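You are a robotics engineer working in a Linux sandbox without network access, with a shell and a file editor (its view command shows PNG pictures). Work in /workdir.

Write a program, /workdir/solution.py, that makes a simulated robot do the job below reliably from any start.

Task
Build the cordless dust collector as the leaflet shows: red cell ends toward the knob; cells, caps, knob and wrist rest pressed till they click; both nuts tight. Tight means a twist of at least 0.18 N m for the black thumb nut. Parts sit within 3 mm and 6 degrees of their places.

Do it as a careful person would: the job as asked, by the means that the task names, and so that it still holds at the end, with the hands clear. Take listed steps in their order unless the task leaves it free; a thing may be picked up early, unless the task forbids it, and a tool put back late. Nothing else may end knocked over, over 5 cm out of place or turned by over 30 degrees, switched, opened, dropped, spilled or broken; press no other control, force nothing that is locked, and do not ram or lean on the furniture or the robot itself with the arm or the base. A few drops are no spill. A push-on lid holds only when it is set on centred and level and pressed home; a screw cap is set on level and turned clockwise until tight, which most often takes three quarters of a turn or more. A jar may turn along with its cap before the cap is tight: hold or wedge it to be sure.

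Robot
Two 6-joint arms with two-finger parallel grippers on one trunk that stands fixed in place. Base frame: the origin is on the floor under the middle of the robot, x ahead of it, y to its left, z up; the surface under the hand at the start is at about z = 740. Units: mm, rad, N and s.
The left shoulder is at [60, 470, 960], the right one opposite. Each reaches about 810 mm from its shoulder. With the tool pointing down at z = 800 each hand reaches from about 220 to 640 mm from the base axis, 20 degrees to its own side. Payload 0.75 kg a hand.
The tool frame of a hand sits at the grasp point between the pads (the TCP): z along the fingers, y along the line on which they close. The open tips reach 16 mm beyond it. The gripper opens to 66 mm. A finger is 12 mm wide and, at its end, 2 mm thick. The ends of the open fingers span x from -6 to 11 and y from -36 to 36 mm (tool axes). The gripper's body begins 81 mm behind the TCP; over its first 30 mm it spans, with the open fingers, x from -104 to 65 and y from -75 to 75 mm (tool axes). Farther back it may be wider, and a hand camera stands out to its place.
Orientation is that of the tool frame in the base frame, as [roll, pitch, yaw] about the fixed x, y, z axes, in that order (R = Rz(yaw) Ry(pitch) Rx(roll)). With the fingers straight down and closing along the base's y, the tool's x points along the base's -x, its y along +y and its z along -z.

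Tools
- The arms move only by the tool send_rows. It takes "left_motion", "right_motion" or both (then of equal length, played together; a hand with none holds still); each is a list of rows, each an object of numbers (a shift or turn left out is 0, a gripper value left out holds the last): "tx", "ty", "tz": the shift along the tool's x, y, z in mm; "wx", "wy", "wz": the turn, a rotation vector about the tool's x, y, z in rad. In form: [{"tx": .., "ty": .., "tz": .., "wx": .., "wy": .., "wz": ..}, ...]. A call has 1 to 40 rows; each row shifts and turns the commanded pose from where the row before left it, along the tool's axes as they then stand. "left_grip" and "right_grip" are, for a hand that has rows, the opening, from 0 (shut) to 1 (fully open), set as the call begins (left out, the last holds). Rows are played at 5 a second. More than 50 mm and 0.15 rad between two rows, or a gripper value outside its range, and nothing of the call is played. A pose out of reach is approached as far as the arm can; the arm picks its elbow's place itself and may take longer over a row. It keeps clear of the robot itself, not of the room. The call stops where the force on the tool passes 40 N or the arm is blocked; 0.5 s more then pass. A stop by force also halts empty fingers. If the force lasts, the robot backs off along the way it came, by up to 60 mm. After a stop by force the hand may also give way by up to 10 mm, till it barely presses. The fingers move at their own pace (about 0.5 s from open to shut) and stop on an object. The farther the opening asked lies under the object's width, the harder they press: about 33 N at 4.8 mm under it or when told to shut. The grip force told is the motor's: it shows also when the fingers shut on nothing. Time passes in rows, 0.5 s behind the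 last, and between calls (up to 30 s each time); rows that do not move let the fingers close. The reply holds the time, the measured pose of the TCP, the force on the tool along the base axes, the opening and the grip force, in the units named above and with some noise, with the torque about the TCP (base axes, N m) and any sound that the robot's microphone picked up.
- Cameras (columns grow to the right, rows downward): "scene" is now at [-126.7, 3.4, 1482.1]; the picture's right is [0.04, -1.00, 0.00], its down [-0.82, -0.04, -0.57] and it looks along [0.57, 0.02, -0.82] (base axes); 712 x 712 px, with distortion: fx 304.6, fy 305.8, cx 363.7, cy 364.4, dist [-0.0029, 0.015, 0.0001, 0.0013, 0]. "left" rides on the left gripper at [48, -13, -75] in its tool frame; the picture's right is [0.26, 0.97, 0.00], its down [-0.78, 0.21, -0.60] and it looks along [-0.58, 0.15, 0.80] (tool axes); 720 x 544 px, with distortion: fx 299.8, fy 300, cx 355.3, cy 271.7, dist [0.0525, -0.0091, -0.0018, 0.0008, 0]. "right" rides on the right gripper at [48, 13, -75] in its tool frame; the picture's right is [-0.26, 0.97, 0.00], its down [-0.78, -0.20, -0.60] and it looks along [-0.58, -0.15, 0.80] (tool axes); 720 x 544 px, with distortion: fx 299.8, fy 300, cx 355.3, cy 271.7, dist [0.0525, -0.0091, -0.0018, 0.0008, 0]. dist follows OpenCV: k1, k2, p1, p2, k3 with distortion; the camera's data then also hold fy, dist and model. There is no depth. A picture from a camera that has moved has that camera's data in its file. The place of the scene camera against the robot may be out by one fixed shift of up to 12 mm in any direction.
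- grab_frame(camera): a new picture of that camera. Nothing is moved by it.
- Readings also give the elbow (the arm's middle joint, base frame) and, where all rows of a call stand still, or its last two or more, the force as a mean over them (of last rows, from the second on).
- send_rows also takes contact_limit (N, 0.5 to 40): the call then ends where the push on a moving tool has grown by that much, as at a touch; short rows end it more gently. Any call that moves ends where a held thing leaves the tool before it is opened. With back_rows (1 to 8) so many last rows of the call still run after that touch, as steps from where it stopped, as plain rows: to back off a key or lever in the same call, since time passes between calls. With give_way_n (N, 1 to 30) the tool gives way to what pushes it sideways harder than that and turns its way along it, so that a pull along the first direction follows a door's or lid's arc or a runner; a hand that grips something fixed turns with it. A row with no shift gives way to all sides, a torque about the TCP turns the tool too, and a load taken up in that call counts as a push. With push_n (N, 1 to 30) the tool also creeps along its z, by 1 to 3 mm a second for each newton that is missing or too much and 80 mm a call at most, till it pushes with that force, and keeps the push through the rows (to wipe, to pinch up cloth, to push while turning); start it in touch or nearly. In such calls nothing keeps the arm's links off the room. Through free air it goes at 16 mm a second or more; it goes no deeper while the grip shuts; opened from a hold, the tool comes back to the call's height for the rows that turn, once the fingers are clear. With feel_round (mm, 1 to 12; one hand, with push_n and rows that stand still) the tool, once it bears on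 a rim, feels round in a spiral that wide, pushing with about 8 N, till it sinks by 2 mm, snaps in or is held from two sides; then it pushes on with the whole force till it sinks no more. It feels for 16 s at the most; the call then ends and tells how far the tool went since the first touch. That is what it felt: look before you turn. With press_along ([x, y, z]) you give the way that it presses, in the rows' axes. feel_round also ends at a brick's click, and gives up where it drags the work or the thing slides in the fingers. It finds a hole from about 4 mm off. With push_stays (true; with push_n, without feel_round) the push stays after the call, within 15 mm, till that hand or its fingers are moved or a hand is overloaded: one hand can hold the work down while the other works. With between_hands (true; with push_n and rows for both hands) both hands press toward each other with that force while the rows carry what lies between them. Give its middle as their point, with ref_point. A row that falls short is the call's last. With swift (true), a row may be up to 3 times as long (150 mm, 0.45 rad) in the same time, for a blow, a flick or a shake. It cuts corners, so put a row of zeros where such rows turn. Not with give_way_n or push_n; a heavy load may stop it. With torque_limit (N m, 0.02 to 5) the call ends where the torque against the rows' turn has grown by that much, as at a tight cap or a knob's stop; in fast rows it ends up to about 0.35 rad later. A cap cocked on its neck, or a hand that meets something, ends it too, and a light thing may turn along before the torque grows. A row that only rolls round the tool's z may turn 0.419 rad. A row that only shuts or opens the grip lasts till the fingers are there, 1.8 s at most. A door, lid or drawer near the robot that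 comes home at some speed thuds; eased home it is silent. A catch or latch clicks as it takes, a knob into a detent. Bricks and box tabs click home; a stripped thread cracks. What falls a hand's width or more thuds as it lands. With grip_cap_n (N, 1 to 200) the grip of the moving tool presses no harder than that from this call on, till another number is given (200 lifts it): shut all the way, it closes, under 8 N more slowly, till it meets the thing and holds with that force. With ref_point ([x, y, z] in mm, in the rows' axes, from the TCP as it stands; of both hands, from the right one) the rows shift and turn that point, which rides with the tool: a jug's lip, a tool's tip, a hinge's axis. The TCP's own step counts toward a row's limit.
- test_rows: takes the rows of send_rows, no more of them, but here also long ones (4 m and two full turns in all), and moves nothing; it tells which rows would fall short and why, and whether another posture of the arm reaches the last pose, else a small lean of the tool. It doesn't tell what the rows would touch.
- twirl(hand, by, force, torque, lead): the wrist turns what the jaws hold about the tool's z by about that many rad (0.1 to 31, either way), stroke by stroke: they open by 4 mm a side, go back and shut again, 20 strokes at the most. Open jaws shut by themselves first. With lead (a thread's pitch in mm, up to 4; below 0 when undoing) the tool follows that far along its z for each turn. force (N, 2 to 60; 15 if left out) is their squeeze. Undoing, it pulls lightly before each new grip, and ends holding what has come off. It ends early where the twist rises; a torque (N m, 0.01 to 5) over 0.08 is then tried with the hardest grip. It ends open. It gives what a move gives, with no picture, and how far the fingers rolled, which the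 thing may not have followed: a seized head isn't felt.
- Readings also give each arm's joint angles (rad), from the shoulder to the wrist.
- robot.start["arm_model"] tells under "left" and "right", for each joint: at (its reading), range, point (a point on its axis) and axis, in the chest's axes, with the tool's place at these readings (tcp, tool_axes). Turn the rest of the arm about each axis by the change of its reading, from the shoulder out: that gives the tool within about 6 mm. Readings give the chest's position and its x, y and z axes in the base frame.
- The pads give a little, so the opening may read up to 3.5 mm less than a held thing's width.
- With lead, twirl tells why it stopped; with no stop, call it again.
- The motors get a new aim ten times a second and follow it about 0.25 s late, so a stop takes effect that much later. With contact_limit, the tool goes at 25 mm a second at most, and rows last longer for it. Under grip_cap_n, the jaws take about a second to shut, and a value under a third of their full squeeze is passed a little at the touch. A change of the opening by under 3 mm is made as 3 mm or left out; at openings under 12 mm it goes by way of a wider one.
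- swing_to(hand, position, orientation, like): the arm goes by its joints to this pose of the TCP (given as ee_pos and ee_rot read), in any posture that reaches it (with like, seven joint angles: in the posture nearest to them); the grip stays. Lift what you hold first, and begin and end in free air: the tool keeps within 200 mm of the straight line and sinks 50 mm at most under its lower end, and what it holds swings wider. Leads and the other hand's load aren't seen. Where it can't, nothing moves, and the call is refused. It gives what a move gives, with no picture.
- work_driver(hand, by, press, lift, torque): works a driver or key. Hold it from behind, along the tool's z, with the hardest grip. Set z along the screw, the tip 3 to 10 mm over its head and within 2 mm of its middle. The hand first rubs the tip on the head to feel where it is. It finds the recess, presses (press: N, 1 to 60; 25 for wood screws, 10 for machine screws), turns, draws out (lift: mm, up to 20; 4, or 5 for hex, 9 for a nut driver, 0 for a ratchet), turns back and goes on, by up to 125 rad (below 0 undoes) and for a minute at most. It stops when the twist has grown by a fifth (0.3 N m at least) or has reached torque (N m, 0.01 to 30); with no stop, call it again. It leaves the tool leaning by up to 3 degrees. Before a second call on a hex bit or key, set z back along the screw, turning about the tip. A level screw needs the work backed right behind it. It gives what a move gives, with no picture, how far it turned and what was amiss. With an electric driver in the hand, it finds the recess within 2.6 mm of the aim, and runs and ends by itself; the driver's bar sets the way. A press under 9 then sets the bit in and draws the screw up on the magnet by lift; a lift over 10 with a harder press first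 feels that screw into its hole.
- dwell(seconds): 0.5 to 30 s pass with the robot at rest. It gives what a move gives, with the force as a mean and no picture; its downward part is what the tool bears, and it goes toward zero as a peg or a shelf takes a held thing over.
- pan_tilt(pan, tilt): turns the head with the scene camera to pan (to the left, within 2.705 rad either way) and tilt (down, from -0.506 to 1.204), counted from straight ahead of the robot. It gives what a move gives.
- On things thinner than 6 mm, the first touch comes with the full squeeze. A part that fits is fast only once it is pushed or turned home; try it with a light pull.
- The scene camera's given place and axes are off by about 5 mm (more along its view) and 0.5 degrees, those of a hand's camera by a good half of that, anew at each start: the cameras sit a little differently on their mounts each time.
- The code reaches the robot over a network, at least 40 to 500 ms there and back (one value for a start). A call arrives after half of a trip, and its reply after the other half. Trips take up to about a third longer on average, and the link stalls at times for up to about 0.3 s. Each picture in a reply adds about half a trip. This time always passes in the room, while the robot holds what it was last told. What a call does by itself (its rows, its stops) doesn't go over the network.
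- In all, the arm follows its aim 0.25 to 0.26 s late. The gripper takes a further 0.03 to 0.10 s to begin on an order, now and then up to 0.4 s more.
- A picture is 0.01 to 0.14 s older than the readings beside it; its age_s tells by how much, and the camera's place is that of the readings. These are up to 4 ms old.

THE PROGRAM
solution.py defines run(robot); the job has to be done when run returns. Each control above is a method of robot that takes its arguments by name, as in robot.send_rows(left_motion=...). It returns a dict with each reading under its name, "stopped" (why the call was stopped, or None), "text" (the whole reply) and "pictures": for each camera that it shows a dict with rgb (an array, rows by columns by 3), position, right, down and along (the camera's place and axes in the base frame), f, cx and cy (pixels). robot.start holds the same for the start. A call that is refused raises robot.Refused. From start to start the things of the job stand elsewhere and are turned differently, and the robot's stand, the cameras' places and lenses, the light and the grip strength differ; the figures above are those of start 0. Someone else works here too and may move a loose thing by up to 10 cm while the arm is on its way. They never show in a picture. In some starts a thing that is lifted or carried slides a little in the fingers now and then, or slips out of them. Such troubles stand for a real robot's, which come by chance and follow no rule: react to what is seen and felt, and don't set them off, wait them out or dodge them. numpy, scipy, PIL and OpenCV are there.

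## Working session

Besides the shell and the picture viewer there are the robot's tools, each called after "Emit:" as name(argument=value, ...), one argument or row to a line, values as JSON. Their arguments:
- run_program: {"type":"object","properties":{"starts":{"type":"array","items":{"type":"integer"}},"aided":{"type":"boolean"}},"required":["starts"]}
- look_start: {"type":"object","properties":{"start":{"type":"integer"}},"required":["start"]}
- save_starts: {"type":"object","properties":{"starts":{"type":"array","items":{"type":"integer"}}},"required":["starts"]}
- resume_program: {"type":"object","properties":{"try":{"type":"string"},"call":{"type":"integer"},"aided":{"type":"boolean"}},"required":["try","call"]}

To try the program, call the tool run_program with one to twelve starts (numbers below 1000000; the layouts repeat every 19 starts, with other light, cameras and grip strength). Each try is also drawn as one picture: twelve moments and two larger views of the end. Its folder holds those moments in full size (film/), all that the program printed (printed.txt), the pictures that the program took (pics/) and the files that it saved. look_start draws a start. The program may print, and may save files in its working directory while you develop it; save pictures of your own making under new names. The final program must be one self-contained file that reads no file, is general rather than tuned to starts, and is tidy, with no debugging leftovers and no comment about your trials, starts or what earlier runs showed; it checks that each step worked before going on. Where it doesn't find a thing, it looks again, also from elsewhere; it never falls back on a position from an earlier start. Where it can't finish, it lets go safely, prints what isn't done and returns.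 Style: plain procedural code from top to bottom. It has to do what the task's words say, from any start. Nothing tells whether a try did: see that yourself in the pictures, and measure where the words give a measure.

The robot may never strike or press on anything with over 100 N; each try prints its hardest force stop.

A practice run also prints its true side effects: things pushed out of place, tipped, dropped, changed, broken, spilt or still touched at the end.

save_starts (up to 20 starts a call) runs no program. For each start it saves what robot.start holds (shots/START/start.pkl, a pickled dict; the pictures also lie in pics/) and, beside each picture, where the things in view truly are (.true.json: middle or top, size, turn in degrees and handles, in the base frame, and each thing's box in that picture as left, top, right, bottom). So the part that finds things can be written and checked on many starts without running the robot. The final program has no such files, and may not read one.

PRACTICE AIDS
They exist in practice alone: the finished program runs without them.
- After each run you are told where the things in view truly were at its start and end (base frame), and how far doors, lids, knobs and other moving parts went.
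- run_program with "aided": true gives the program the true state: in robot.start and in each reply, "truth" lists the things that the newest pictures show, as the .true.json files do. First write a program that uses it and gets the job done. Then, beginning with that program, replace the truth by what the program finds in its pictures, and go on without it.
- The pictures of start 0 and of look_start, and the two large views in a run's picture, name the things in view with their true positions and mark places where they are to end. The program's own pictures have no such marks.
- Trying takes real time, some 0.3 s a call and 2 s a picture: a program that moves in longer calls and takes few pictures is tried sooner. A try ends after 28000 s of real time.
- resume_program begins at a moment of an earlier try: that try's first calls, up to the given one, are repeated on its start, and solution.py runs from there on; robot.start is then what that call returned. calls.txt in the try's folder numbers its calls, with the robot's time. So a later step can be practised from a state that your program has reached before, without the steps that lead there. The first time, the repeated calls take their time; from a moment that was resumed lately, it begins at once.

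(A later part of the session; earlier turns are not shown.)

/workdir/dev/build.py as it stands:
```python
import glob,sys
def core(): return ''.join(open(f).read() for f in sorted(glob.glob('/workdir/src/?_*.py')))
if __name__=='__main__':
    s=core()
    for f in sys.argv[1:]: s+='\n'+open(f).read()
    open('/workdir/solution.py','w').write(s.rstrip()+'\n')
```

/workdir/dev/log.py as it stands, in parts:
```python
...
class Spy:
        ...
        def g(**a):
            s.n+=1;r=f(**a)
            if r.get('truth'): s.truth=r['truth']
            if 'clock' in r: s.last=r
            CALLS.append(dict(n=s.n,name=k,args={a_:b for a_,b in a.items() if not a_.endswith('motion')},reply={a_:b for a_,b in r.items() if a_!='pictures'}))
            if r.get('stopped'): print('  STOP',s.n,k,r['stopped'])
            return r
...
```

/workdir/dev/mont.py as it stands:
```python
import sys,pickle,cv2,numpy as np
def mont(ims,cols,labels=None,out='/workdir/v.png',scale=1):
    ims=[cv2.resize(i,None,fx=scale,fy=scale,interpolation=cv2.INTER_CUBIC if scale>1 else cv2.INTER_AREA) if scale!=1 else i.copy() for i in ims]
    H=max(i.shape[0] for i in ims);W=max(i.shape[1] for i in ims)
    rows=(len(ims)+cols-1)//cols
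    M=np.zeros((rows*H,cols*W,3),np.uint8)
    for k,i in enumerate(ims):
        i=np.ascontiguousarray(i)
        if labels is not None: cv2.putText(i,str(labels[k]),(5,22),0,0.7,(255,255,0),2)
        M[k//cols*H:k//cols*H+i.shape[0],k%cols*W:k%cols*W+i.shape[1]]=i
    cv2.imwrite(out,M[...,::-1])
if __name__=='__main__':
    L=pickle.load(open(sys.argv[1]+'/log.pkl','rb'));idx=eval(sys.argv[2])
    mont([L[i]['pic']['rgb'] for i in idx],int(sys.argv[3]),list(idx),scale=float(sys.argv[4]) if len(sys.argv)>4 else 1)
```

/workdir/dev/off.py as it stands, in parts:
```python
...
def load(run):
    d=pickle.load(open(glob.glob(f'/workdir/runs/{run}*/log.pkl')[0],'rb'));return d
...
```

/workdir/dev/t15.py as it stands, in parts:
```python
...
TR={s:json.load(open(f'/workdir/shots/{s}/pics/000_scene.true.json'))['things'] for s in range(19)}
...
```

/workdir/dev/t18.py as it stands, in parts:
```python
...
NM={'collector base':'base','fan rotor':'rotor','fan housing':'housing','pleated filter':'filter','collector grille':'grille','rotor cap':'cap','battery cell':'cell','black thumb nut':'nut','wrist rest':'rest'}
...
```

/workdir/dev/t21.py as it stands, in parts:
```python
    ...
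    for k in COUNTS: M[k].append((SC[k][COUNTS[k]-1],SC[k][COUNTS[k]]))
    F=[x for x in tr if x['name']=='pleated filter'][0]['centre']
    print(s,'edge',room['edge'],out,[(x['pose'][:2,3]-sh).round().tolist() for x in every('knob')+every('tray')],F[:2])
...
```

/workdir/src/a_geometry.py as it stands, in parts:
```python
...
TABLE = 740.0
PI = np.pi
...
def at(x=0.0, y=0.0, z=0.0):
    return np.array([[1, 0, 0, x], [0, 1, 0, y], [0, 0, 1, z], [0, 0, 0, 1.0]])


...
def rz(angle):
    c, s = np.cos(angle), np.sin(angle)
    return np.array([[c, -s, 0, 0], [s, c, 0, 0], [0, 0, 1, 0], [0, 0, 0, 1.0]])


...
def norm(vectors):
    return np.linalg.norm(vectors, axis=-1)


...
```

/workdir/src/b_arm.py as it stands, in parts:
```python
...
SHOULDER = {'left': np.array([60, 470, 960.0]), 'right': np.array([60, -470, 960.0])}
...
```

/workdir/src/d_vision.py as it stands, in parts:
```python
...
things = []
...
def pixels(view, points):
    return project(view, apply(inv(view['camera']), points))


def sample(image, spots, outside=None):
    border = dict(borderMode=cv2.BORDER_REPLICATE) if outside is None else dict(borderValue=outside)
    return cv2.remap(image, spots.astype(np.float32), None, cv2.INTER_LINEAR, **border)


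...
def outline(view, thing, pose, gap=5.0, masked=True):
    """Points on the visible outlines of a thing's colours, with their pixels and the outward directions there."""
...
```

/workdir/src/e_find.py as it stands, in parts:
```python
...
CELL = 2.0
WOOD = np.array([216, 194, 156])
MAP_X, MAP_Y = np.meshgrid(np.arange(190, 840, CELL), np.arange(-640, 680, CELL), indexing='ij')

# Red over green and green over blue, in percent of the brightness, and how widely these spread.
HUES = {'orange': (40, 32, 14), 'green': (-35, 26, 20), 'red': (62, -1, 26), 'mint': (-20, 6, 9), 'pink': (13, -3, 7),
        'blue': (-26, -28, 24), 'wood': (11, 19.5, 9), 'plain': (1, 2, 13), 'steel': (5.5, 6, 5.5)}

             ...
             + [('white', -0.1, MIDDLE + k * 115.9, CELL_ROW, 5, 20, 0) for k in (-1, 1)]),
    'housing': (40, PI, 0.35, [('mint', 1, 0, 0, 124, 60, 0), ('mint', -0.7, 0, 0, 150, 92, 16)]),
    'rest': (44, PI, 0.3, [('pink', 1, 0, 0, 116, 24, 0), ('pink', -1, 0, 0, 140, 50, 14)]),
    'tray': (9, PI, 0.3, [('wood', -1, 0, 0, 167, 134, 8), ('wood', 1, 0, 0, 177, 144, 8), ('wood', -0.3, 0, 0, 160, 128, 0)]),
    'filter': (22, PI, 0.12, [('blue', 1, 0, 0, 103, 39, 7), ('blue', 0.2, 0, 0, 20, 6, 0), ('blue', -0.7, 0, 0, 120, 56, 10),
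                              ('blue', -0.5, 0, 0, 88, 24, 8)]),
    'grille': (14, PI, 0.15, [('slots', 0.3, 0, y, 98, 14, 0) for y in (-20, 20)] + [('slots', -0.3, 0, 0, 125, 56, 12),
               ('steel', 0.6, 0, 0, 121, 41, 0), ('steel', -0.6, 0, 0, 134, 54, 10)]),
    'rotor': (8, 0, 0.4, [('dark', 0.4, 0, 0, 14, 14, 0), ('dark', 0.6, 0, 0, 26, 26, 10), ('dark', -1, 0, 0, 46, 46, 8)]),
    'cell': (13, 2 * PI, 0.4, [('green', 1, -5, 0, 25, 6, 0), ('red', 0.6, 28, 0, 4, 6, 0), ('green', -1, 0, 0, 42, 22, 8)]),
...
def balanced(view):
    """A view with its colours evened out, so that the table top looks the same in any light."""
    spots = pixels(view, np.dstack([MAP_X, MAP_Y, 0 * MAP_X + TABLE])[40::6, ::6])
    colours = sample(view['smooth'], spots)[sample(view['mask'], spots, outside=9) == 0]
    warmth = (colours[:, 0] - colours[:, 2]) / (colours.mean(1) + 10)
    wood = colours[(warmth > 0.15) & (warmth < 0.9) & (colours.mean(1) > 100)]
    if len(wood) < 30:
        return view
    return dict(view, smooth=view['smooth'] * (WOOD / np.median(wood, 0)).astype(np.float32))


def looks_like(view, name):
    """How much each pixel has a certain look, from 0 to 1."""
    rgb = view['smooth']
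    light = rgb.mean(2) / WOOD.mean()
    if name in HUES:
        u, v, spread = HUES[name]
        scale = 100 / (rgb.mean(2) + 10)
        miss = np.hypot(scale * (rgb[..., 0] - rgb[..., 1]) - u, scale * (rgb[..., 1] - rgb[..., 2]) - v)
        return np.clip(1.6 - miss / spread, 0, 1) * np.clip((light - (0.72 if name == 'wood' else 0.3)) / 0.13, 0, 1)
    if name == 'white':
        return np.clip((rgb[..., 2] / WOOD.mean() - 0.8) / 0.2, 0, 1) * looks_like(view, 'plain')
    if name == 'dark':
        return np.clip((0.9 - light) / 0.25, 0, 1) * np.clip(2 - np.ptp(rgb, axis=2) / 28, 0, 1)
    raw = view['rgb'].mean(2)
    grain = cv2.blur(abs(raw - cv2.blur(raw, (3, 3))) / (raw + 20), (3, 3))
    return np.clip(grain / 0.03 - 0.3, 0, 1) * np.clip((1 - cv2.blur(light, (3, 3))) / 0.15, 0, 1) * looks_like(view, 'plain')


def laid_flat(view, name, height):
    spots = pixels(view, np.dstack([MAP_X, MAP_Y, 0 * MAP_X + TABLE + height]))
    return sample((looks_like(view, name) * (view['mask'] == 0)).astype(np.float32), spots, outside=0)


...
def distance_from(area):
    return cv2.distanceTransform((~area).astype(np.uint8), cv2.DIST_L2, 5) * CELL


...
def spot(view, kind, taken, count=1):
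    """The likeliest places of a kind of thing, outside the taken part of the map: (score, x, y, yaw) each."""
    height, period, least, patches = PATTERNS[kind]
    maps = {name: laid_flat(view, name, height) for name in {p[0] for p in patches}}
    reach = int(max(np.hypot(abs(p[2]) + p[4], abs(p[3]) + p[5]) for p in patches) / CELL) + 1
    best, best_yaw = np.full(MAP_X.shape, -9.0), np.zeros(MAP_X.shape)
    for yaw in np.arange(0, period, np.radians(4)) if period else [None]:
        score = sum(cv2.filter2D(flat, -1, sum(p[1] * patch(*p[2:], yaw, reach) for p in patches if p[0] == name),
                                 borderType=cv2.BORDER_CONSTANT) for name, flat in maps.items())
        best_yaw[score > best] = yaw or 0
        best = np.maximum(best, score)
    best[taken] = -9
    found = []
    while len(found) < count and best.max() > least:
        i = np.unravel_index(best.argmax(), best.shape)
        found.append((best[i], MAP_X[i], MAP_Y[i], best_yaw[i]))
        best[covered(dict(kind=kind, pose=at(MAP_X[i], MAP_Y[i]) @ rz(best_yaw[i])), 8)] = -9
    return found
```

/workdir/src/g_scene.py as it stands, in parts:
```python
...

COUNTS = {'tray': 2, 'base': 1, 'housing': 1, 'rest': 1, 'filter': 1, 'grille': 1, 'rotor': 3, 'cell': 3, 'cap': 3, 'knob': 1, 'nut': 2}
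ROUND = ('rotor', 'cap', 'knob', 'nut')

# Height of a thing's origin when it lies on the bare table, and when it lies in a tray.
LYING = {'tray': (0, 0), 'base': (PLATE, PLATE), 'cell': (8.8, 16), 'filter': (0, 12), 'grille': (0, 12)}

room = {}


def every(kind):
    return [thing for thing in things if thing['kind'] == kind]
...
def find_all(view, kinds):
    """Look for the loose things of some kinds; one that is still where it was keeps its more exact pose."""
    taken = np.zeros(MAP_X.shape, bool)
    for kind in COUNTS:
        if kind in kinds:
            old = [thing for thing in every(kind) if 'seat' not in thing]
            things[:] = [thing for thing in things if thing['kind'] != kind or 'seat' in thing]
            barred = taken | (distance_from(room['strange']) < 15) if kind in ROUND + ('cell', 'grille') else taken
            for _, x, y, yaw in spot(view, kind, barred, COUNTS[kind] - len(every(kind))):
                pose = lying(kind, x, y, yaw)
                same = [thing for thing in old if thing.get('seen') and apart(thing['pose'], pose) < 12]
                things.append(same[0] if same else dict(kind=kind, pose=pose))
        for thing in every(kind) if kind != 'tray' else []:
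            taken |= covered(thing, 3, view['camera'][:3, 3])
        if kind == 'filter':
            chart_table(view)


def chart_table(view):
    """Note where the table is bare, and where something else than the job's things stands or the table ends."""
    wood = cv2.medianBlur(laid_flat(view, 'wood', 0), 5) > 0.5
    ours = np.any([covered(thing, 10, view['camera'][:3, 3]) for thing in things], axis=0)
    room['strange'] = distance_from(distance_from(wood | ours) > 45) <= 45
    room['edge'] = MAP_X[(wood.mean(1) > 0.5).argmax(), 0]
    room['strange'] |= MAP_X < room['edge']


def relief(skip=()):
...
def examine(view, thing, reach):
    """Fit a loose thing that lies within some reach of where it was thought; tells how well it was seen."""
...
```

```bash
cd /workdir && python3 - <<'E'
s=open('src/g_scene.py').read()
s=s.replace("COUNTS = {'tray': 2, 'base': 1, 'housing': 1,","COUNTS = {'base': 1, 'tray': 2, 'housing': 1,")
s=s.replace("""            barred = taken | (distance_from(room['strange']) < 15) if kind in ROUND + ('cell', 'grille') else taken
""","""            barred = taken
            if kind == 'tray':
                barred = distance_from(taken) < 105
            elif kind in ROUND + ('cell', 'grille'):
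                barred = taken | (distance_from(room['strange']) < 15)
""")
open('src/g_scene.py','w').write(s)
s=open('src/e_find.py').read()
s=s.replace("'rotor': (8,","'rotor': (6,").replace("'housing': (40,","'housing': (46,")
s=s.replace("pose=at(MAP_X[i], MAP_Y[i]) @ rz(best_yaw[i])), 8)] = -9","pose=at(MAP_X[i], MAP_Y[i]) @ rz(best_yaw[i])), reach / 2)] = -9")
open('src/e_find.py','w').write(s)
E
cd dev; python3 t21.py; cat > t20.py <<'E'
from off import *
D=pickle.load(open('D12.pkl','rb'));ims=[]
for s in (21,25,29,30):
    v=D[s][0];v=balanced(dict(v,smooth=cv2.GaussianBlur(v['rgb'].astype(np.float32),(0,0),0.6)));f=lambda n,z:laid_flat(v,n,z)[::-1,::-1]
    ims+=[(np.dstack([f('wood',0),f('mint',14),f('blue',20)])*255).astype(np.uint8),(np.dstack([f('dark',12),f('slots',15),f('steel',14)])*255).astype(np.uint8)]
mont(ims,2)
E
python3 t20.py
```

```text
20 edge 272.0 [] [[414.0, -463.0], [486.0, -305.0], [460.0, 297.0]] [476.0, 298.0]
21 edge 222.0 [] [[412.0, -409.0], [432.0, -259.0], [402.0, 361.0]] [424.0, 361.0]
22 edge 218.0 [] [[429.0, -284.0], [433.0, -264.0], [411.0, 340.0]] [433.0, 338.0]
23 edge 268.0 [] [[481.0, -427.0], [487.0, -363.0], [465.0, 261.0]] [480.0, 260.0]
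24 edge 270.0 [] [[517.0, -361.0], [487.0, -215.0], [469.0, 391.0]] [490.0, 406.0]
25 edge 280.0 ['rotor[597.0, -159.0]:[94.94 14.57]', 'rotor[597.0, -247.0]:[ 94.94 102.57]', 'housing[593.0, 449.0]:[ 4.94 14.57]', 'grille[373.0, 457.0]:[ 232.94 -651.43]'] [[430.0, -308.0], [480.0, -158.0], [544.0, 488.0]] [481.0, 453.0]
26 edge 270.0 [] [[547.0, -508.0], [495.0, -348.0], [481.0, 262.0]] [491.0, 262.0]
27 edge 230.0 [] [[492.0, -316.0], [432.0, -160.0], [404.0, 458.0]] [426.0, 451.0]
28 edge 270.0 [] [[508.0, -407.0], [474.0, -303.0], [466.0, 301.0]] [479.0, 298.0]
29 edge 320.0 [] [[580.0, -476.0], [534.0, -360.0], [552.0, 256.0]] [540.0, 258.0]
30 edge 328.0 ['rotor[647.0, -171.0]:[-154.5    -0.41]', 'rotor[647.0, -259.0]:[-152.5     7.59]', 'rotor[647.0, -347.0]:[-152.5    95.59]', 'grille[426.0, 357.0]:[ 228.5  -598.41]', 'cell[500.0, -172.0]:[ 0.5  34.59]', 'cell[500.0, -260.0]:[ -1.5  -53.41]'] [[563.0, -355.0], [527.0, -253.0], [633.0, 381.0]] [541.0, 315.0]
31 edge 268.0 [] [[513.0, -414.0], [481.0, -310.0], [473.0, 310.0]] [487.0, 313.0]
base true min 0.67 false max 0.69 margin 0.01 [0. 0.] [0. 0.]
tray true min 0.17 false max 0.22 margin 0.03  
housing true min 0.35 false max 0.26 margin 0.23 [-4.97  6.27] [1.91 3.11]
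rest true min 0.58 false max 0.37 margin 0.44 [-1.47  0.55] [2.2  3.05]
filter true min 0.40 false max 0.34 margin 0.19 [-3.39 -1.37] [1.95 1.83]
grille true min 0.42 false max 0.38 margin 0.07 [-0.91 -1.06] [1.83 2.23]
rotor true min 0.45 false max 0.75 margin 0.01 [-3.3  -3.27] [2.87 2.29]
cell true min 0.48 false max 0.52 margin 0.05 [ 1.38 -1.84] [1.89 2.72]
cap true min 0.62 false max 0.39 margin 0.44 [-4.28  0.66] [1.96 2.6 ]
knob true min 0.21 false max 0.42 margin 0.05  
nut true min 0.80 false max 0.74 margin 0.09 [-2.47  0.5 ] [2.44 4.  ]
```

View /workdir/v.png

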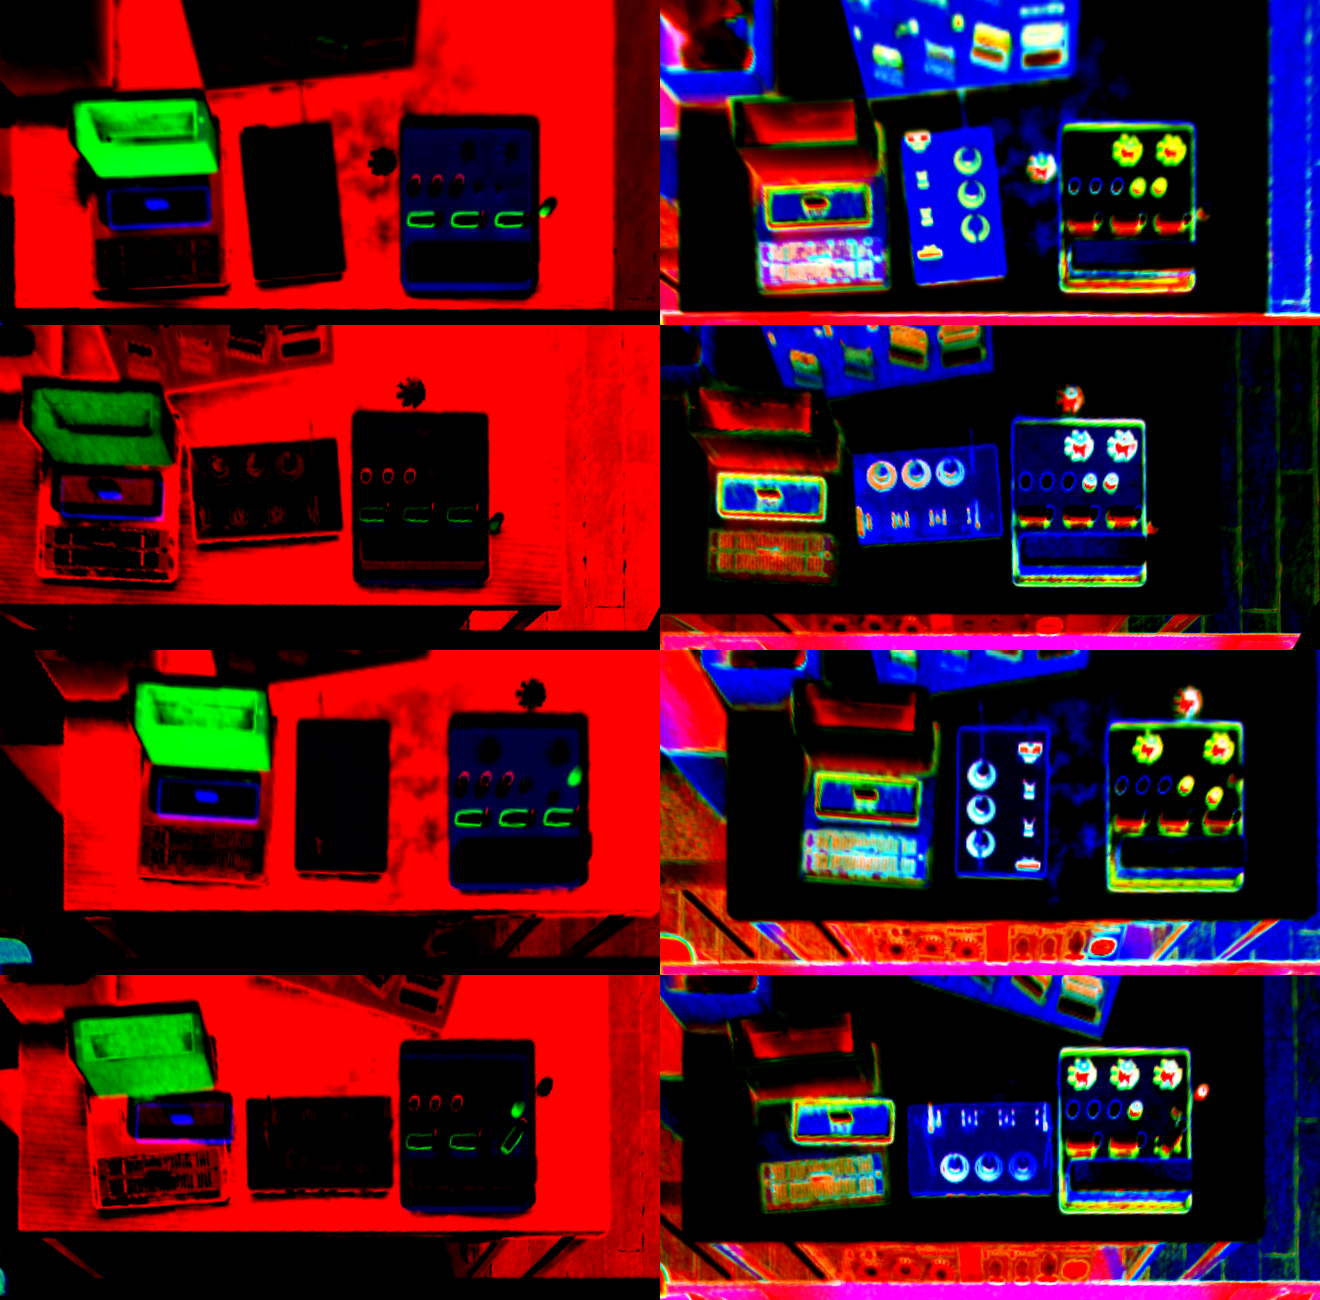

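```bash
cd /workdir/dev; cat > t22.py <<'E'
from off import *
D=pickle.load(open('D12.pkl','rb'))
np.set_printoptions(precision=0)
for s in D:
    v=dict(D[s][0]);v['smooth']=cv2.GaussianBlur(v['rgb'].astype(np.float32),(0,0),0.6)
    def col(x,y,z=745,r=4):
        return np.median(sample(v['smooth'],pixels(v,np.array([[[x+a,y+b,z] for a in np.linspace(-r,r,7) for b in np.linspace(-r,r,7)]],float))).reshape(-1,3),0)
    tr=json.load(open(f'/workdir/shots/{s%19}/pics/000_scene.true.json'))['things'];g={t['name']:t['centre'] for t in tr}
    F=g['pleated filter'];G=g['collector grille'];W=g['wrist rest'];H=g['fan housing']
    P=col(80,0,840,60);w=col(W[0]+200,W[1]-200,740,20);k=P.mean()/P
    def uv(c): c=c*k;l=c.mean()+10;return f'({c.mean()/w[1]:.2f} {100*(c[0]-c[1])/l:3.0f},{100*(c[1]-c[2])/l:3.0f})'
    print(s,'plat',P,'wood',w,uv(w),'woodL',uv(col(G[0],G[1]+170,740,10)),'beige',uv(col((F[0]+G[0])/2+2,F[1])),'grille',uv(col(G[0],G[1]+50,754,15)),'blue',uv(col(W[0]+125,W[1]+30)),'mint',uv(col(H[0]-42,H[1],790,5)),'pink',uv(col(W[0],W[1],790,10)))
E
python3 t22.py
```

```text
20 plat [89. 88. 89.] wood [222. 200. 168.] (0.98  10, 17) woodL (0.85  14, 21) beige (0.83   5, 11) grille (0.69   5,  9) blue (1.07  -6, -4) mint (0.82 -18,  5) pink (1.08  14, -2)
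21 plat [ 97. 100. 103.] wood [247. 229. 192.] (0.98  11, 17) woodL (0.87  14, 21) beige (0.75   6, 11) grille (0.63   7, 10) blue (1.04  -5, -4) mint (0.79 -19,  6) pink (1.07  11, -2)
22 plat [92. 95. 99.] wood [200. 198. 168.] (0.95   3, 19) woodL (0.95  13, 21) beige (0.83   5, 11) grille (0.68   6,  9) blue (1.14  -6, -3) mint (0.87 -19,  6) pink (1.18  12, -1)
23 plat [96. 94. 93.] wood [239. 214. 174.] (0.98  10, 17) woodL (0.86  13, 21) beige (0.75   5, 10) grille (0.67   5,  9) blue (1.07  -6, -5) mint (0.80 -18,  4) pink (1.10  12, -3)
24 plat [85. 81. 80.] wood [219. 188. 153.] (0.99  10, 17) woodL (0.87  14, 22) beige (0.74   5, 11) grille (0.59   6,  9) blue (1.11  -5, -3) mint (0.80 -19,  5) pink (1.12  13, -2)
25 plat [102.  94.  88.] wood [240. 211. 168.] (0.97   5, 15) woodL (0.88   8, 20) beige (0.68   4,  8) grille (0.58   6,  8) blue (1.09  -8, -7) mint (0.78 -20,  5) pink (1.10   5, -5)
26 plat [101.  99.  99.] wood [248. 222. 184.] (0.98   9, 17) woodL (0.88  13, 20) beige (0.83   5, 10) grille (0.69   4,  8) blue (1.07  -6, -5) mint (0.83 -18,  5) pink (1.09   7, -3)
27 plat [91. 88. 90.] wood [221. 195. 164.] (0.99  10, 16) woodL (0.89  12, 21) beige (0.75   5, 10) grille (0.60   7,  8) blue (1.11  -4, -2) mint (0.70 -20,  7) pink (1.11  11, -1)
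28 plat [89. 92. 94.] wood [233. 213. 179.] (0.98  12, 18) woodL (0.85  16, 22) beige (0.84   6, 10) grille (0.64   5, 10) blue (1.05  -4, -3) mint (0.79 -19,  6) pink (1.07  16, -1)
29 plat [101.  97.  94.] wood [237. 212. 170.] (0.97   8, 17) woodL (0.90  10, 20) beige (0.85   4,  8) grille (0.67   4,  8) blue (1.06  -7, -7) mint (0.86 -19,  5) pink (1.11   9, -5)
30 plat [103.  98.  96.] wood [243. 213. 174.] (0.98   8, 16) woodL (0.83  13, 21) beige (0.90   2,  9) grille (0.69   5,  8) blue (1.06  -6, -4) mint (0.87 -18,  4) pink (1.08  10, -2)
31 plat [88. 84. 84.] wood [219. 190. 157.] (0.99   9, 18) woodL (0.83  13, 22) beige (0.85   5, 11) grille (0.65   5,  9) blue (1.08  -6, -4) mint (0.84 -19,  7) pink (1.09  13, -2)
```

```bash
cd /workdir && python3 - <<'E'
s=open('src/e_find.py').read()
a=s.index("    spots = pixels(view, np.dstack([MAP_X, MAP_Y, 0 * MAP_X + TABLE])[40::6");b=s.index("def looks_like")
s=s[:a]+'''    spots = pixels(view, np.dstack([MAP_X, MAP_Y, 0 * MAP_X + TABLE]))[::6, ::6]
    colours = sample(view['smooth'], spots)[(sample(view['mask'], spots, outside=9) == 0) & room['bare'][::6, ::6]]
    colours = colours[colours.mean(1) > 100]
    if len(colours) < 30:
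        return view
    order = np.argsort((colours[:, 0] - colours[:, 2]) / colours.mean(1))
    wood = np.median(colours[order[int(0.6 * len(order)):int(0.9 * len(order))]], 0)
    return dict(view, smooth=view['smooth'] * (WOOD / wood).astype(np.float32))


'''+s[b:]
s=s.replace("WOOD = np.array([216, 194, 156])","WOOD = np.array([214, 190, 150])")
s=s.replace(", 'steel': (5.5, 6, 5.5)}","}")
a=s.index("    'grille': (14");b=s.index("    'rotor': (")
s=s[:a]+"""    'grille': (14, PI, 0.35, [(name, 0.25, 0, y, 104, 18, 0) for y in (-20, 20) for name in ('slots', 'dark')]
               + [('slots', -0.3, 0, 0, 128, 56, 12), ('dark', -0.3, 0, 0, 134, 54, 10)]),
"""+s[b:]
s=s.replace("# Red over green and green","room = {}\n\n# Red over green and green")
open('src/e_find.py','w').write(s)
s=open('src/g_scene.py').read()
s=s.replace("room = {}\n\n\n","\n")
s=s.replace("    room['strange'] |= MAP_X < room['edge']\n","    room['strange'] |= MAP_X < room['edge']\n    room['bare'] = wood & ~ours\n")
open('src/g_scene.py','w').write(s)
E
cd dev; sed -i "s/    v=balanced(dict(v,smooth/    room['bare']=MAP_X>0;v=balanced(dict(v,smooth/" t21.py; python3 t21.py
```

```text
20 edge 272.0 [] [[414.0, -463.0], [486.0, -305.0], [458.0, 297.0]] [476.0, 298.0]
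21 edge 222.0 ['grille[316.0, 356.0]:[166.22  23.14]'] [[412.0, -409.0], [430.0, -259.0], [512.0, 403.0]] [424.0, 361.0]
22 edge 218.0 ['grille[325.0, 338.0]:[163.9   14.38]'] [[427.0, -282.0], [431.0, -262.0], [519.0, 376.0]] [433.0, 338.0]
23 edge 268.0 [] [[479.0, -427.0], [487.0, -363.0], [465.0, 261.0]] [480.0, 260.0]
24 edge 270.0 [] [[517.0, -361.0], [457.0, -213.0], [469.0, 411.0]] [490.0, 406.0]
25 edge 280.0 [] [[428.0, -306.0], [482.0, -158.0], [466.0, 442.0]] [481.0, 453.0]
26 edge 270.0 [] [[547.0, -508.0], [495.0, -348.0], [479.0, 264.0]] [491.0, 262.0]
27 edge 230.0 [] [[492.0, -316.0], [432.0, -160.0], [474.0, 472.0]] [426.0, 451.0]
28 edge 270.0 [] [[506.0, -407.0], [472.0, -301.0], [464.0, 301.0]] [479.0, 298.0]
29 edge 320.0 [] [[580.0, -476.0], [534.0, -360.0], [546.0, 262.0]] [540.0, 258.0]
30 edge 328.0 [] [[563.0, -355.0], [529.0, -253.0], [521.0, 355.0]] [541.0, 315.0]
31 edge 268.0 [] [[513.0, -414.0], [481.0, -310.0], [473.0, 310.0]] [487.0, 313.0]
base true min 0.78 false max 0.64 margin 0.16 [0. 0.] [0. 0.]
tray true min 0.19 false max 0.18 margin 0.01  
housing true min 0.52 false max 0.28 margin 0.31 [-3.97  6.96] [2.82 3.43]
rest true min 0.49 false max 0.23 margin 0.37 [-0.64  0.21] [1.59 3.2 ]
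filter true min 0.48 false max 0.33 margin 0.25 [-3.22 -1.37] [1.93 1.83]
grille true min 0.41 false max 0.47 margin 0.02 [-0.58  9.4 ] [1.98 3.68]
rotor true min 0.71 false max 0.76 margin 0.00 [-3.5  -2.48] [2.63 2.66]
cell true min 1.21 false max 0.60 margin 0.75 [ 1.39 -1.48] [1.83 3.07]
cap true min 0.68 false max 0.32 margin 0.49 [-4.17  0.66] [1.76 2.77]
knob true min 0.36 false max 0.45 margin 0.02  
nut true min 0.83 false max 0.73 margin 0.12 [-1.81  0.17] [2.45 3.69]
```

```bash
cd /workdir && python3 - <<'E'
s=open('src/e_find.py').read()
s=s.replace("""    'tray': (9, PI, 0.3, [('wood', -1, 0, 0, 167, 134, 8), ('wood', 1, 0, 0, 177, 144, 8), ('wood', -0.3, 0, 0, 160, 128, 0)]),""",
"""    'tray': (9, PI, 0.25, [('warm', -1, 0, 0, 166, 133, 8), ('warm', 1, 0, 0, 177, 144, 8)]),""")
s=s.replace("""    if name == 'white':""","""    if name == 'warm':
        return np.clip((rgb[..., 0] - rgb[..., 2]) / (rgb.mean(2) + 10) / 0.1 - 1.8, 0, 1) + 0.5 * looks_like(view, 'mint')
    if name == 'white':""")
s=s.replace("'mint': (-20, 6, 9)","'mint': (-17, 6, 10)")
s=s.replace("'housing': (46,","'housing': (43,")
s=s.replace("[('slots', -0.3, 0, 0, 128, 56, 12), ('dark', -0.3, 0, 0, 134, 54, 10)]","[('slots', -0.3, 0, 0, 124, 56, 16), ('dark', -0.3, 0, 0, 134, 54, 10)]").replace("0, y, 104, 18, 0)","0, y, 100, 17, 0)")
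open('src/e_find.py','w').write(s)
E
cd dev; sed -i "s/    F=\[x for x in tr if x\['name'\]=='pleated/    out.append({k:np.round(SC[k][:COUNTS[k]+1],2).tolist() for k in('tray','grille','knob','rotor')});F=[x for x in tr if x['name']=='pleated/" t21.py; python3 t21.py
```

```text
20 edge 272.0 [{'tray': [0.45, 0.4, 0.3], 'grille': [0.53, 0.42], 'knob': [0.89, 0.49], 'rotor': [0.87, 0.87, 0.77, 0.62]}] [[414.0, -463.0], [476.0, -307.0], [490.0, 299.0]] [476.0, 298.0]
21 edge 222.0 [{'tray': [0.44, 0.39, 0.28], 'grille': [0.53, 0.41], 'knob': [0.92, 0.5], 'rotor': [0.88, 0.84, 0.74, 0.74]}] [[412.0, -411.0], [424.0, -261.0], [440.0, 361.0]] [424.0, 361.0]
22 edge 218.0 [{'tray': [0.45, 0.44, 0.29], 'grille': [0.57, 0.43], 'knob': [0.72, 0.6], 'rotor': [0.89, 0.81, 0.8, 0.76]}] [[431.0, -286.0], [423.0, -268.0], [431.0, 340.0]] [433.0, 338.0]
23 edge 268.0 [{'tray': [0.48, 0.44, 0.16], 'grille': [0.59, 0.43], 'knob': [0.68, 0.49], 'rotor': [0.89, 0.86, 0.78, 0.56]}] [[483.0, -429.0], [479.0, 257.0], [477.0, -369.0]] [480.0, 260.0]
24 edge 270.0 [{'tray': [0.43, 0.4, 0.32], 'grille': [0.54, 0.45], 'knob': [0.92, 0.48], 'rotor': [0.91, 0.83, 0.79, 0.62]}] [[521.0, -365.0], [505.0, 405.0], [473.0, -221.0]] [490.0, 406.0]
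25 edge 280.0 ['housing[593.0, 449.0]:[ 4.94 14.57]', {'tray': [0.6, 0.31, 0.25], 'grille': [0.48, 0.41], 'knob': [0.83, 0.43], 'rotor': [0.85, 0.8, 0.72, 0.49]}] [[430.0, -308.0], [480.0, -158.0], [502.0, 456.0]] [481.0, 453.0]
26 edge 270.0 [{'tray': [0.51, 0.4, 0.15], 'grille': [0.58, 0.41], 'knob': [0.91, 0.48], 'rotor': [0.87, 0.87, 0.82, 0.54]}] [[549.0, -510.0], [493.0, -352.0], [493.0, 258.0]] [491.0, 262.0]
27 edge 230.0 ['housing[538.0, 447.0]:[-0.23 16.61]', 'grille[318.0, 455.0]:[163.77  10.61]', 'nut[472.0, -182.0]:[ -4.23 -42.39]', {'tray': [0.51, 0.34, 0.31], 'grille': [0.45, 0.44], 'knob': [0.66, 0.47], 'rotor': [0.84, 0.79, 0.71, 0.68]}] [[492.0, -316.0], [426.0, -160.0], [782.0, 212.0]] [426.0, 451.0]
28 edge 270.0 [{'tray': [0.45, 0.42, 0.21], 'grille': [0.64, 0.39], 'knob': [0.66, 0.54], 'rotor': [0.94, 0.92, 0.9, 0.56]}] [[508.0, -409.0], [480.0, 299.0], [476.0, -307.0]] [479.0, 298.0]
29 edge 320.0 [{'tray': [0.44, 0.39, 0.12], 'grille': [0.54, 0.36], 'knob': [0.82, 0.53], 'rotor': [0.85, 0.85, 0.83, 0.59]}] [[580.0, -476.0], [524.0, -366.0], [538.0, 256.0]] [540.0, 258.0]
30 edge 328.0 [{'tray': [0.72, 0.3, 0.15], 'grille': [0.52, 0.44], 'knob': [0.84, 0.62], 'rotor': [0.83, 0.82, 0.78, 0.66]}] [[565.0, -357.0], [531.0, -255.0], [555.0, 365.0]] [541.0, 315.0]
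31 edge 268.0 [{'tray': [0.47, 0.39, 0.29], 'grille': [0.57, 0.39], 'knob': [0.69, 0.49], 'rotor': [0.91, 0.91, 0.91, 0.63]}] [[515.0, -418.0], [475.0, -316.0], [487.0, 312.0]] [487.0, 313.0]
base true min 0.78 false max 0.64 margin 0.16 [0. 0.] [0. 0.]
tray true min 0.30 false max 0.32 margin 0.03  
housing true min 0.57 false max 0.27 margin 0.33 [-0.84  6.44] [2.11 1.98]
rest true min 0.49 false max 0.23 margin 0.37 [-0.64  0.21] [1.59 3.2 ]
filter true min 0.48 false max 0.33 margin 0.25 [-3.22 -1.37] [1.93 1.83]
grille true min 0.45 false max 0.45 margin 0.01 [-0.31 -0.28] [2.27 3.46]
rotor true min 0.71 false max 0.76 margin 0.00 [-3.5  -2.48] [2.63 2.66]
cell true min 1.21 false max 0.60 margin 0.75 [ 1.39 -1.48] [1.83 3.07]
cap true min 0.68 false max 0.32 margin 0.49 [-4.17  0.66] [1.76 2.77]
knob true min 0.66 false max 0.62 margin 0.12  
nut true min 0.83 false max 0.84 margin 0.05 [-1.61  0.11] [2.32 3.76]
```

```bash
cd /workdir && python3 - <<'E'
s=open('src/g_scene.py').read()
a=s.index("            barred = taken\n");b=s.index("            for _, x, y, yaw in spot(")
s=s[:a]+"""            strange = room['strange'] & (kind in ROUND + ('cell', 'grille'))
            barred = (distance_from(taken | strange) <= ELBOW_ROOM.get(kind, 5)) | (REACH > 770 - 1.2 * ELBOW_ROOM.get(kind, 0))
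"""+s[b:]
s=s.replace("# Height of a thing's origin","""# How far a thing's middle stays from whatever else has been found.
ELBOW_ROOM = {'tray': 105, 'grille': 28, 'rotor': 14}
REACH = np.minimum(*[np.hypot(MAP_X - x, MAP_Y - y) for x, y, _ in SHOULDER.values()])

# Height of a thing's origin""")
open('src/g_scene.py','w').write(s)
E
cd dev;  python3 t21.py
```

```text
20 edge 272.0 [{'tray': [0.45, 0.4, 0.15], 'grille': [0.53, 0.4], 'knob': [0.89, 0.49], 'rotor': [0.87, 0.87, 0.77, 0.61]}] [[414.0, -463.0], [476.0, -307.0], [490.0, 299.0]] [476.0, 298.0]
21 edge 222.0 [{'tray': [0.44, 0.39, 0.15], 'grille': [0.53, 0.39], 'knob': [0.92, 0.5], 'rotor': [0.88, 0.84, 0.74, 0.6]}] [[412.0, -411.0], [424.0, -261.0], [440.0, 361.0]] [424.0, 361.0]
22 edge 218.0 [{'tray': [0.45, 0.44, 0.16], 'grille': [0.57, 0.35], 'knob': [0.72, 0.46], 'rotor': [0.89, 0.81, 0.8, 0.65]}] [[431.0, -286.0], [423.0, -268.0], [431.0, 340.0]] [433.0, 338.0]
23 edge 268.0 [{'tray': [0.48, 0.44, 0.16], 'grille': [0.59, 0.32], 'knob': [0.67, 0.4], 'rotor': [0.89, 0.86, 0.78, 0.54]}] [[483.0, -425.0], [479.0, 257.0], [477.0, -369.0]] [480.0, 260.0]
24 edge 270.0 [{'tray': [0.43, 0.4, 0.26], 'grille': [0.54, 0.36], 'knob': [0.92, 0.39], 'rotor': [0.91, 0.83, 0.79, 0.57]}] [[521.0, -365.0], [505.0, 405.0], [473.0, -221.0]] [490.0, 406.0]
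25 edge 280.0 ['housing[593.0, 449.0]:[ 4.94 14.57]', {'tray': [0.6, 0.31, 0.25], 'grille': [0.48, 0.39], 'knob': [0.83, 0.34], 'rotor': [0.85, 0.8, 0.72, 0.49]}] [[430.0, -308.0], [480.0, -158.0], [502.0, 456.0]] [481.0, 453.0]
26 edge 270.0 [{'tray': [0.51, 0.4, 0.15], 'grille': [0.58, 0.41], 'knob': [0.91, 0.44], 'rotor': [0.87, 0.87, 0.82, 0.54]}] [[549.0, -510.0], [493.0, -352.0], [493.0, 258.0]] [491.0, 262.0]
27 edge 230.0 ['housing[538.0, 447.0]:[-0.23 16.61]', {'tray': [0.51, 0.31, 0.2], 'grille': [0.52, 0.41], 'knob': [0.66, 0.47], 'rotor': [0.84, 0.79, 0.71, 0.55]}] [[492.0, -316.0], [426.0, -160.0], [442.0, 454.0]] [426.0, 451.0]
28 edge 270.0 [{'tray': [0.45, 0.42, 0.15], 'grille': [0.64, 0.38], 'knob': [0.66, 0.34], 'rotor': [0.94, 0.92, 0.9, 0.56]}] [[508.0, -409.0], [480.0, 299.0], [476.0, -307.0]] [479.0, 298.0]
29 edge 320.0 [{'tray': [0.44, 0.39, 0.12], 'grille': [0.54, 0.36], 'knob': [0.82, 0.5], 'rotor': [0.85, 0.85, 0.83, 0.58]}] [[580.0, -476.0], [524.0, -366.0], [538.0, 256.0]] [540.0, 258.0]
30 edge 328.0 [{'tray': [0.72, 0.3, 0.13], 'grille': [0.52, 0.44], 'knob': [0.84, 0.37], 'rotor': [0.83, 0.82, 0.78, 0.61]}] [[565.0, -357.0], [531.0, -255.0], [555.0, 365.0]] [541.0, 315.0]
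31 edge 268.0 [{'tray': [0.47, 0.39, 0.15], 'grille': [0.57, 0.39], 'knob': [0.69, 0.41], 'rotor': [0.91, 0.91, 0.91, 0.62]}] [[515.0, -418.0], [475.0, -316.0], [487.0, 312.0]] [487.0, 313.0]
base true min 0.78 false max 0.58 margin 0.24 [0. 0.] [0. 0.]
tray true min 0.30 false max 0.26 margin 0.05  
housing true min 0.57 false max 0.27 margin 0.33 [-0.84  6.44] [2.11 1.98]
rest true min 0.49 false max 0.23 margin 0.37 [-0.64  0.21] [1.59 3.2 ]
filter true min 0.48 false max 0.33 margin 0.25 [-3.22 -1.37] [1.93 1.83]
grille true min 0.48 false max 0.44 margin 0.08 [-0.64 -0.2 ] [2.43 3.33]
rotor true min 0.71 false max 0.65 margin 0.15 [-3.5  -2.48] [2.63 2.66]
cell true min 1.21 false max 0.60 margin 0.75 [ 1.39 -1.48] [1.83 3.07]
cap true min 0.68 false max 0.32 margin 0.49 [-4.17  0.66] [1.76 2.77]
knob true min 0.66 false max 0.50 margin 0.19  
nut true min 0.78 false max 0.72 margin 0.07 [-1.64  0.17] [2.87 3.69]core:680: RuntimeWarning: overflow encountered in multiply
```

```bash
cd /workdir/dev; cat > t23.py <<'E'
from t18 import *
D=pickle.load(open('D12.pkl','rb'));R={k:[] for k in COUNTS}
for s,(v,V,base) in D.items():
    room['bare']=MAP_X>0;v=balanced(dict(v,smooth=cv2.GaussianBlur(v['rgb'].astype(np.float32),(0,0),0.6)))
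    things[:]=[base];tr=TR[s%19];t=np.array([x for x in tr if x['name']=='collector base'][0]['centre']);sh=base['pose'][:2,3]-t[:2]
    room['strange']=MAP_X<0;find_all(v,[k for k in COUNTS if k!='base']);out=[];t0=time.time()
    for w in V:
        for th in things[1:]:
            if len(outline(w,th,th['pose'])['points'])<15 or norm(th['pose'][:3,3]-w['camera'][:3,3])>330: continue
            f=examine(w,th,18);k=th['kind'];c=[x for x in tr if NM.get(x['name'])==k]
            e=min([np.r_[f['pose'][:2,3]-sh-x['centre'][:2],f['pose'][2,3]-(x['centre'][2] if k=='cell' else x['foot_top_z'][0])] for x in c],key=norm) if c else np.zeros(3)
            R[k].append(np.r_[e,f['share'],f['count']])
            if f['share']<.65 or norm(e)>7: out.append(f"{k} {f['share']:.2f}/{f['count']} {e.round()}")
            if f['share']>.65: th['pose']=f['pose']
    print(s,'%.1fs'%(time.time()-t0),out)
for k in R:
    if R[k]: a=np.array(R[k]);print(k,len(a),np.median(a,0),a.std(0))
E
python3 t23.py 2>&1 | grep -v Warn
```

```text
20 1.6s []
21 1.5s ['rotor 0.28/10 [ -2. -15.  -0.]']
22 1.4s []
23 1.4s []
24 1.6s []
25 1.6s []
26 2.2s ['grille 0.32/70 [13. -4.  1.]']
27 1.6s []
28 1.5s []
29 1.5s []
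30 2.0s ['filter 0.92/179 [-2. -1.  9.]']
31 1.7s ['grille 0.16/21 [15. -6.  1.]']
tray 36 [ 0.    0.    0.    0.96 71.5 ] [ 0.    0.    0.    0.03 22.84]
housing 12 [  0.51   0.89   0.1    1.   282.  ] [ 2.27  1.49  1.16  0.   22.72]
rest 3 [-1.27  2.06  0.    0.95 81.  ] [ 1.55  2.35  0.23  0.01 33.52]
filter 12 [  0.52  -0.01   0.76   0.99 135.  ] [ 2.2   0.85  2.45  0.02 38.2 ]
grille 3 [12.71 -4.47  1.    0.32 35.  ] [ 7.77  2.76  0.43  0.34 20.61]
rotor 60 [-0.58 -0.99  0.63  0.88 76.  ] [ 2.51  2.59  0.98  0.1  24.22]
cell 34 [-0.35 -0.94  0.09  0.98 43.5 ] [2.3  1.   0.99 0.04 8.54]
cap 20 [-0.49 -0.74 -0.22  1.   15.  ] [1.87 0.74 0.19 0.   0.46]
knob 9 [ 0.  0.  0.  1. 19.] [0.   0.   0.   0.02 1.83]
nut 24 [-1.35  0.14  0.32  1.   27.  ] [2.3  0.94 0.43 0.03 2.29]
```

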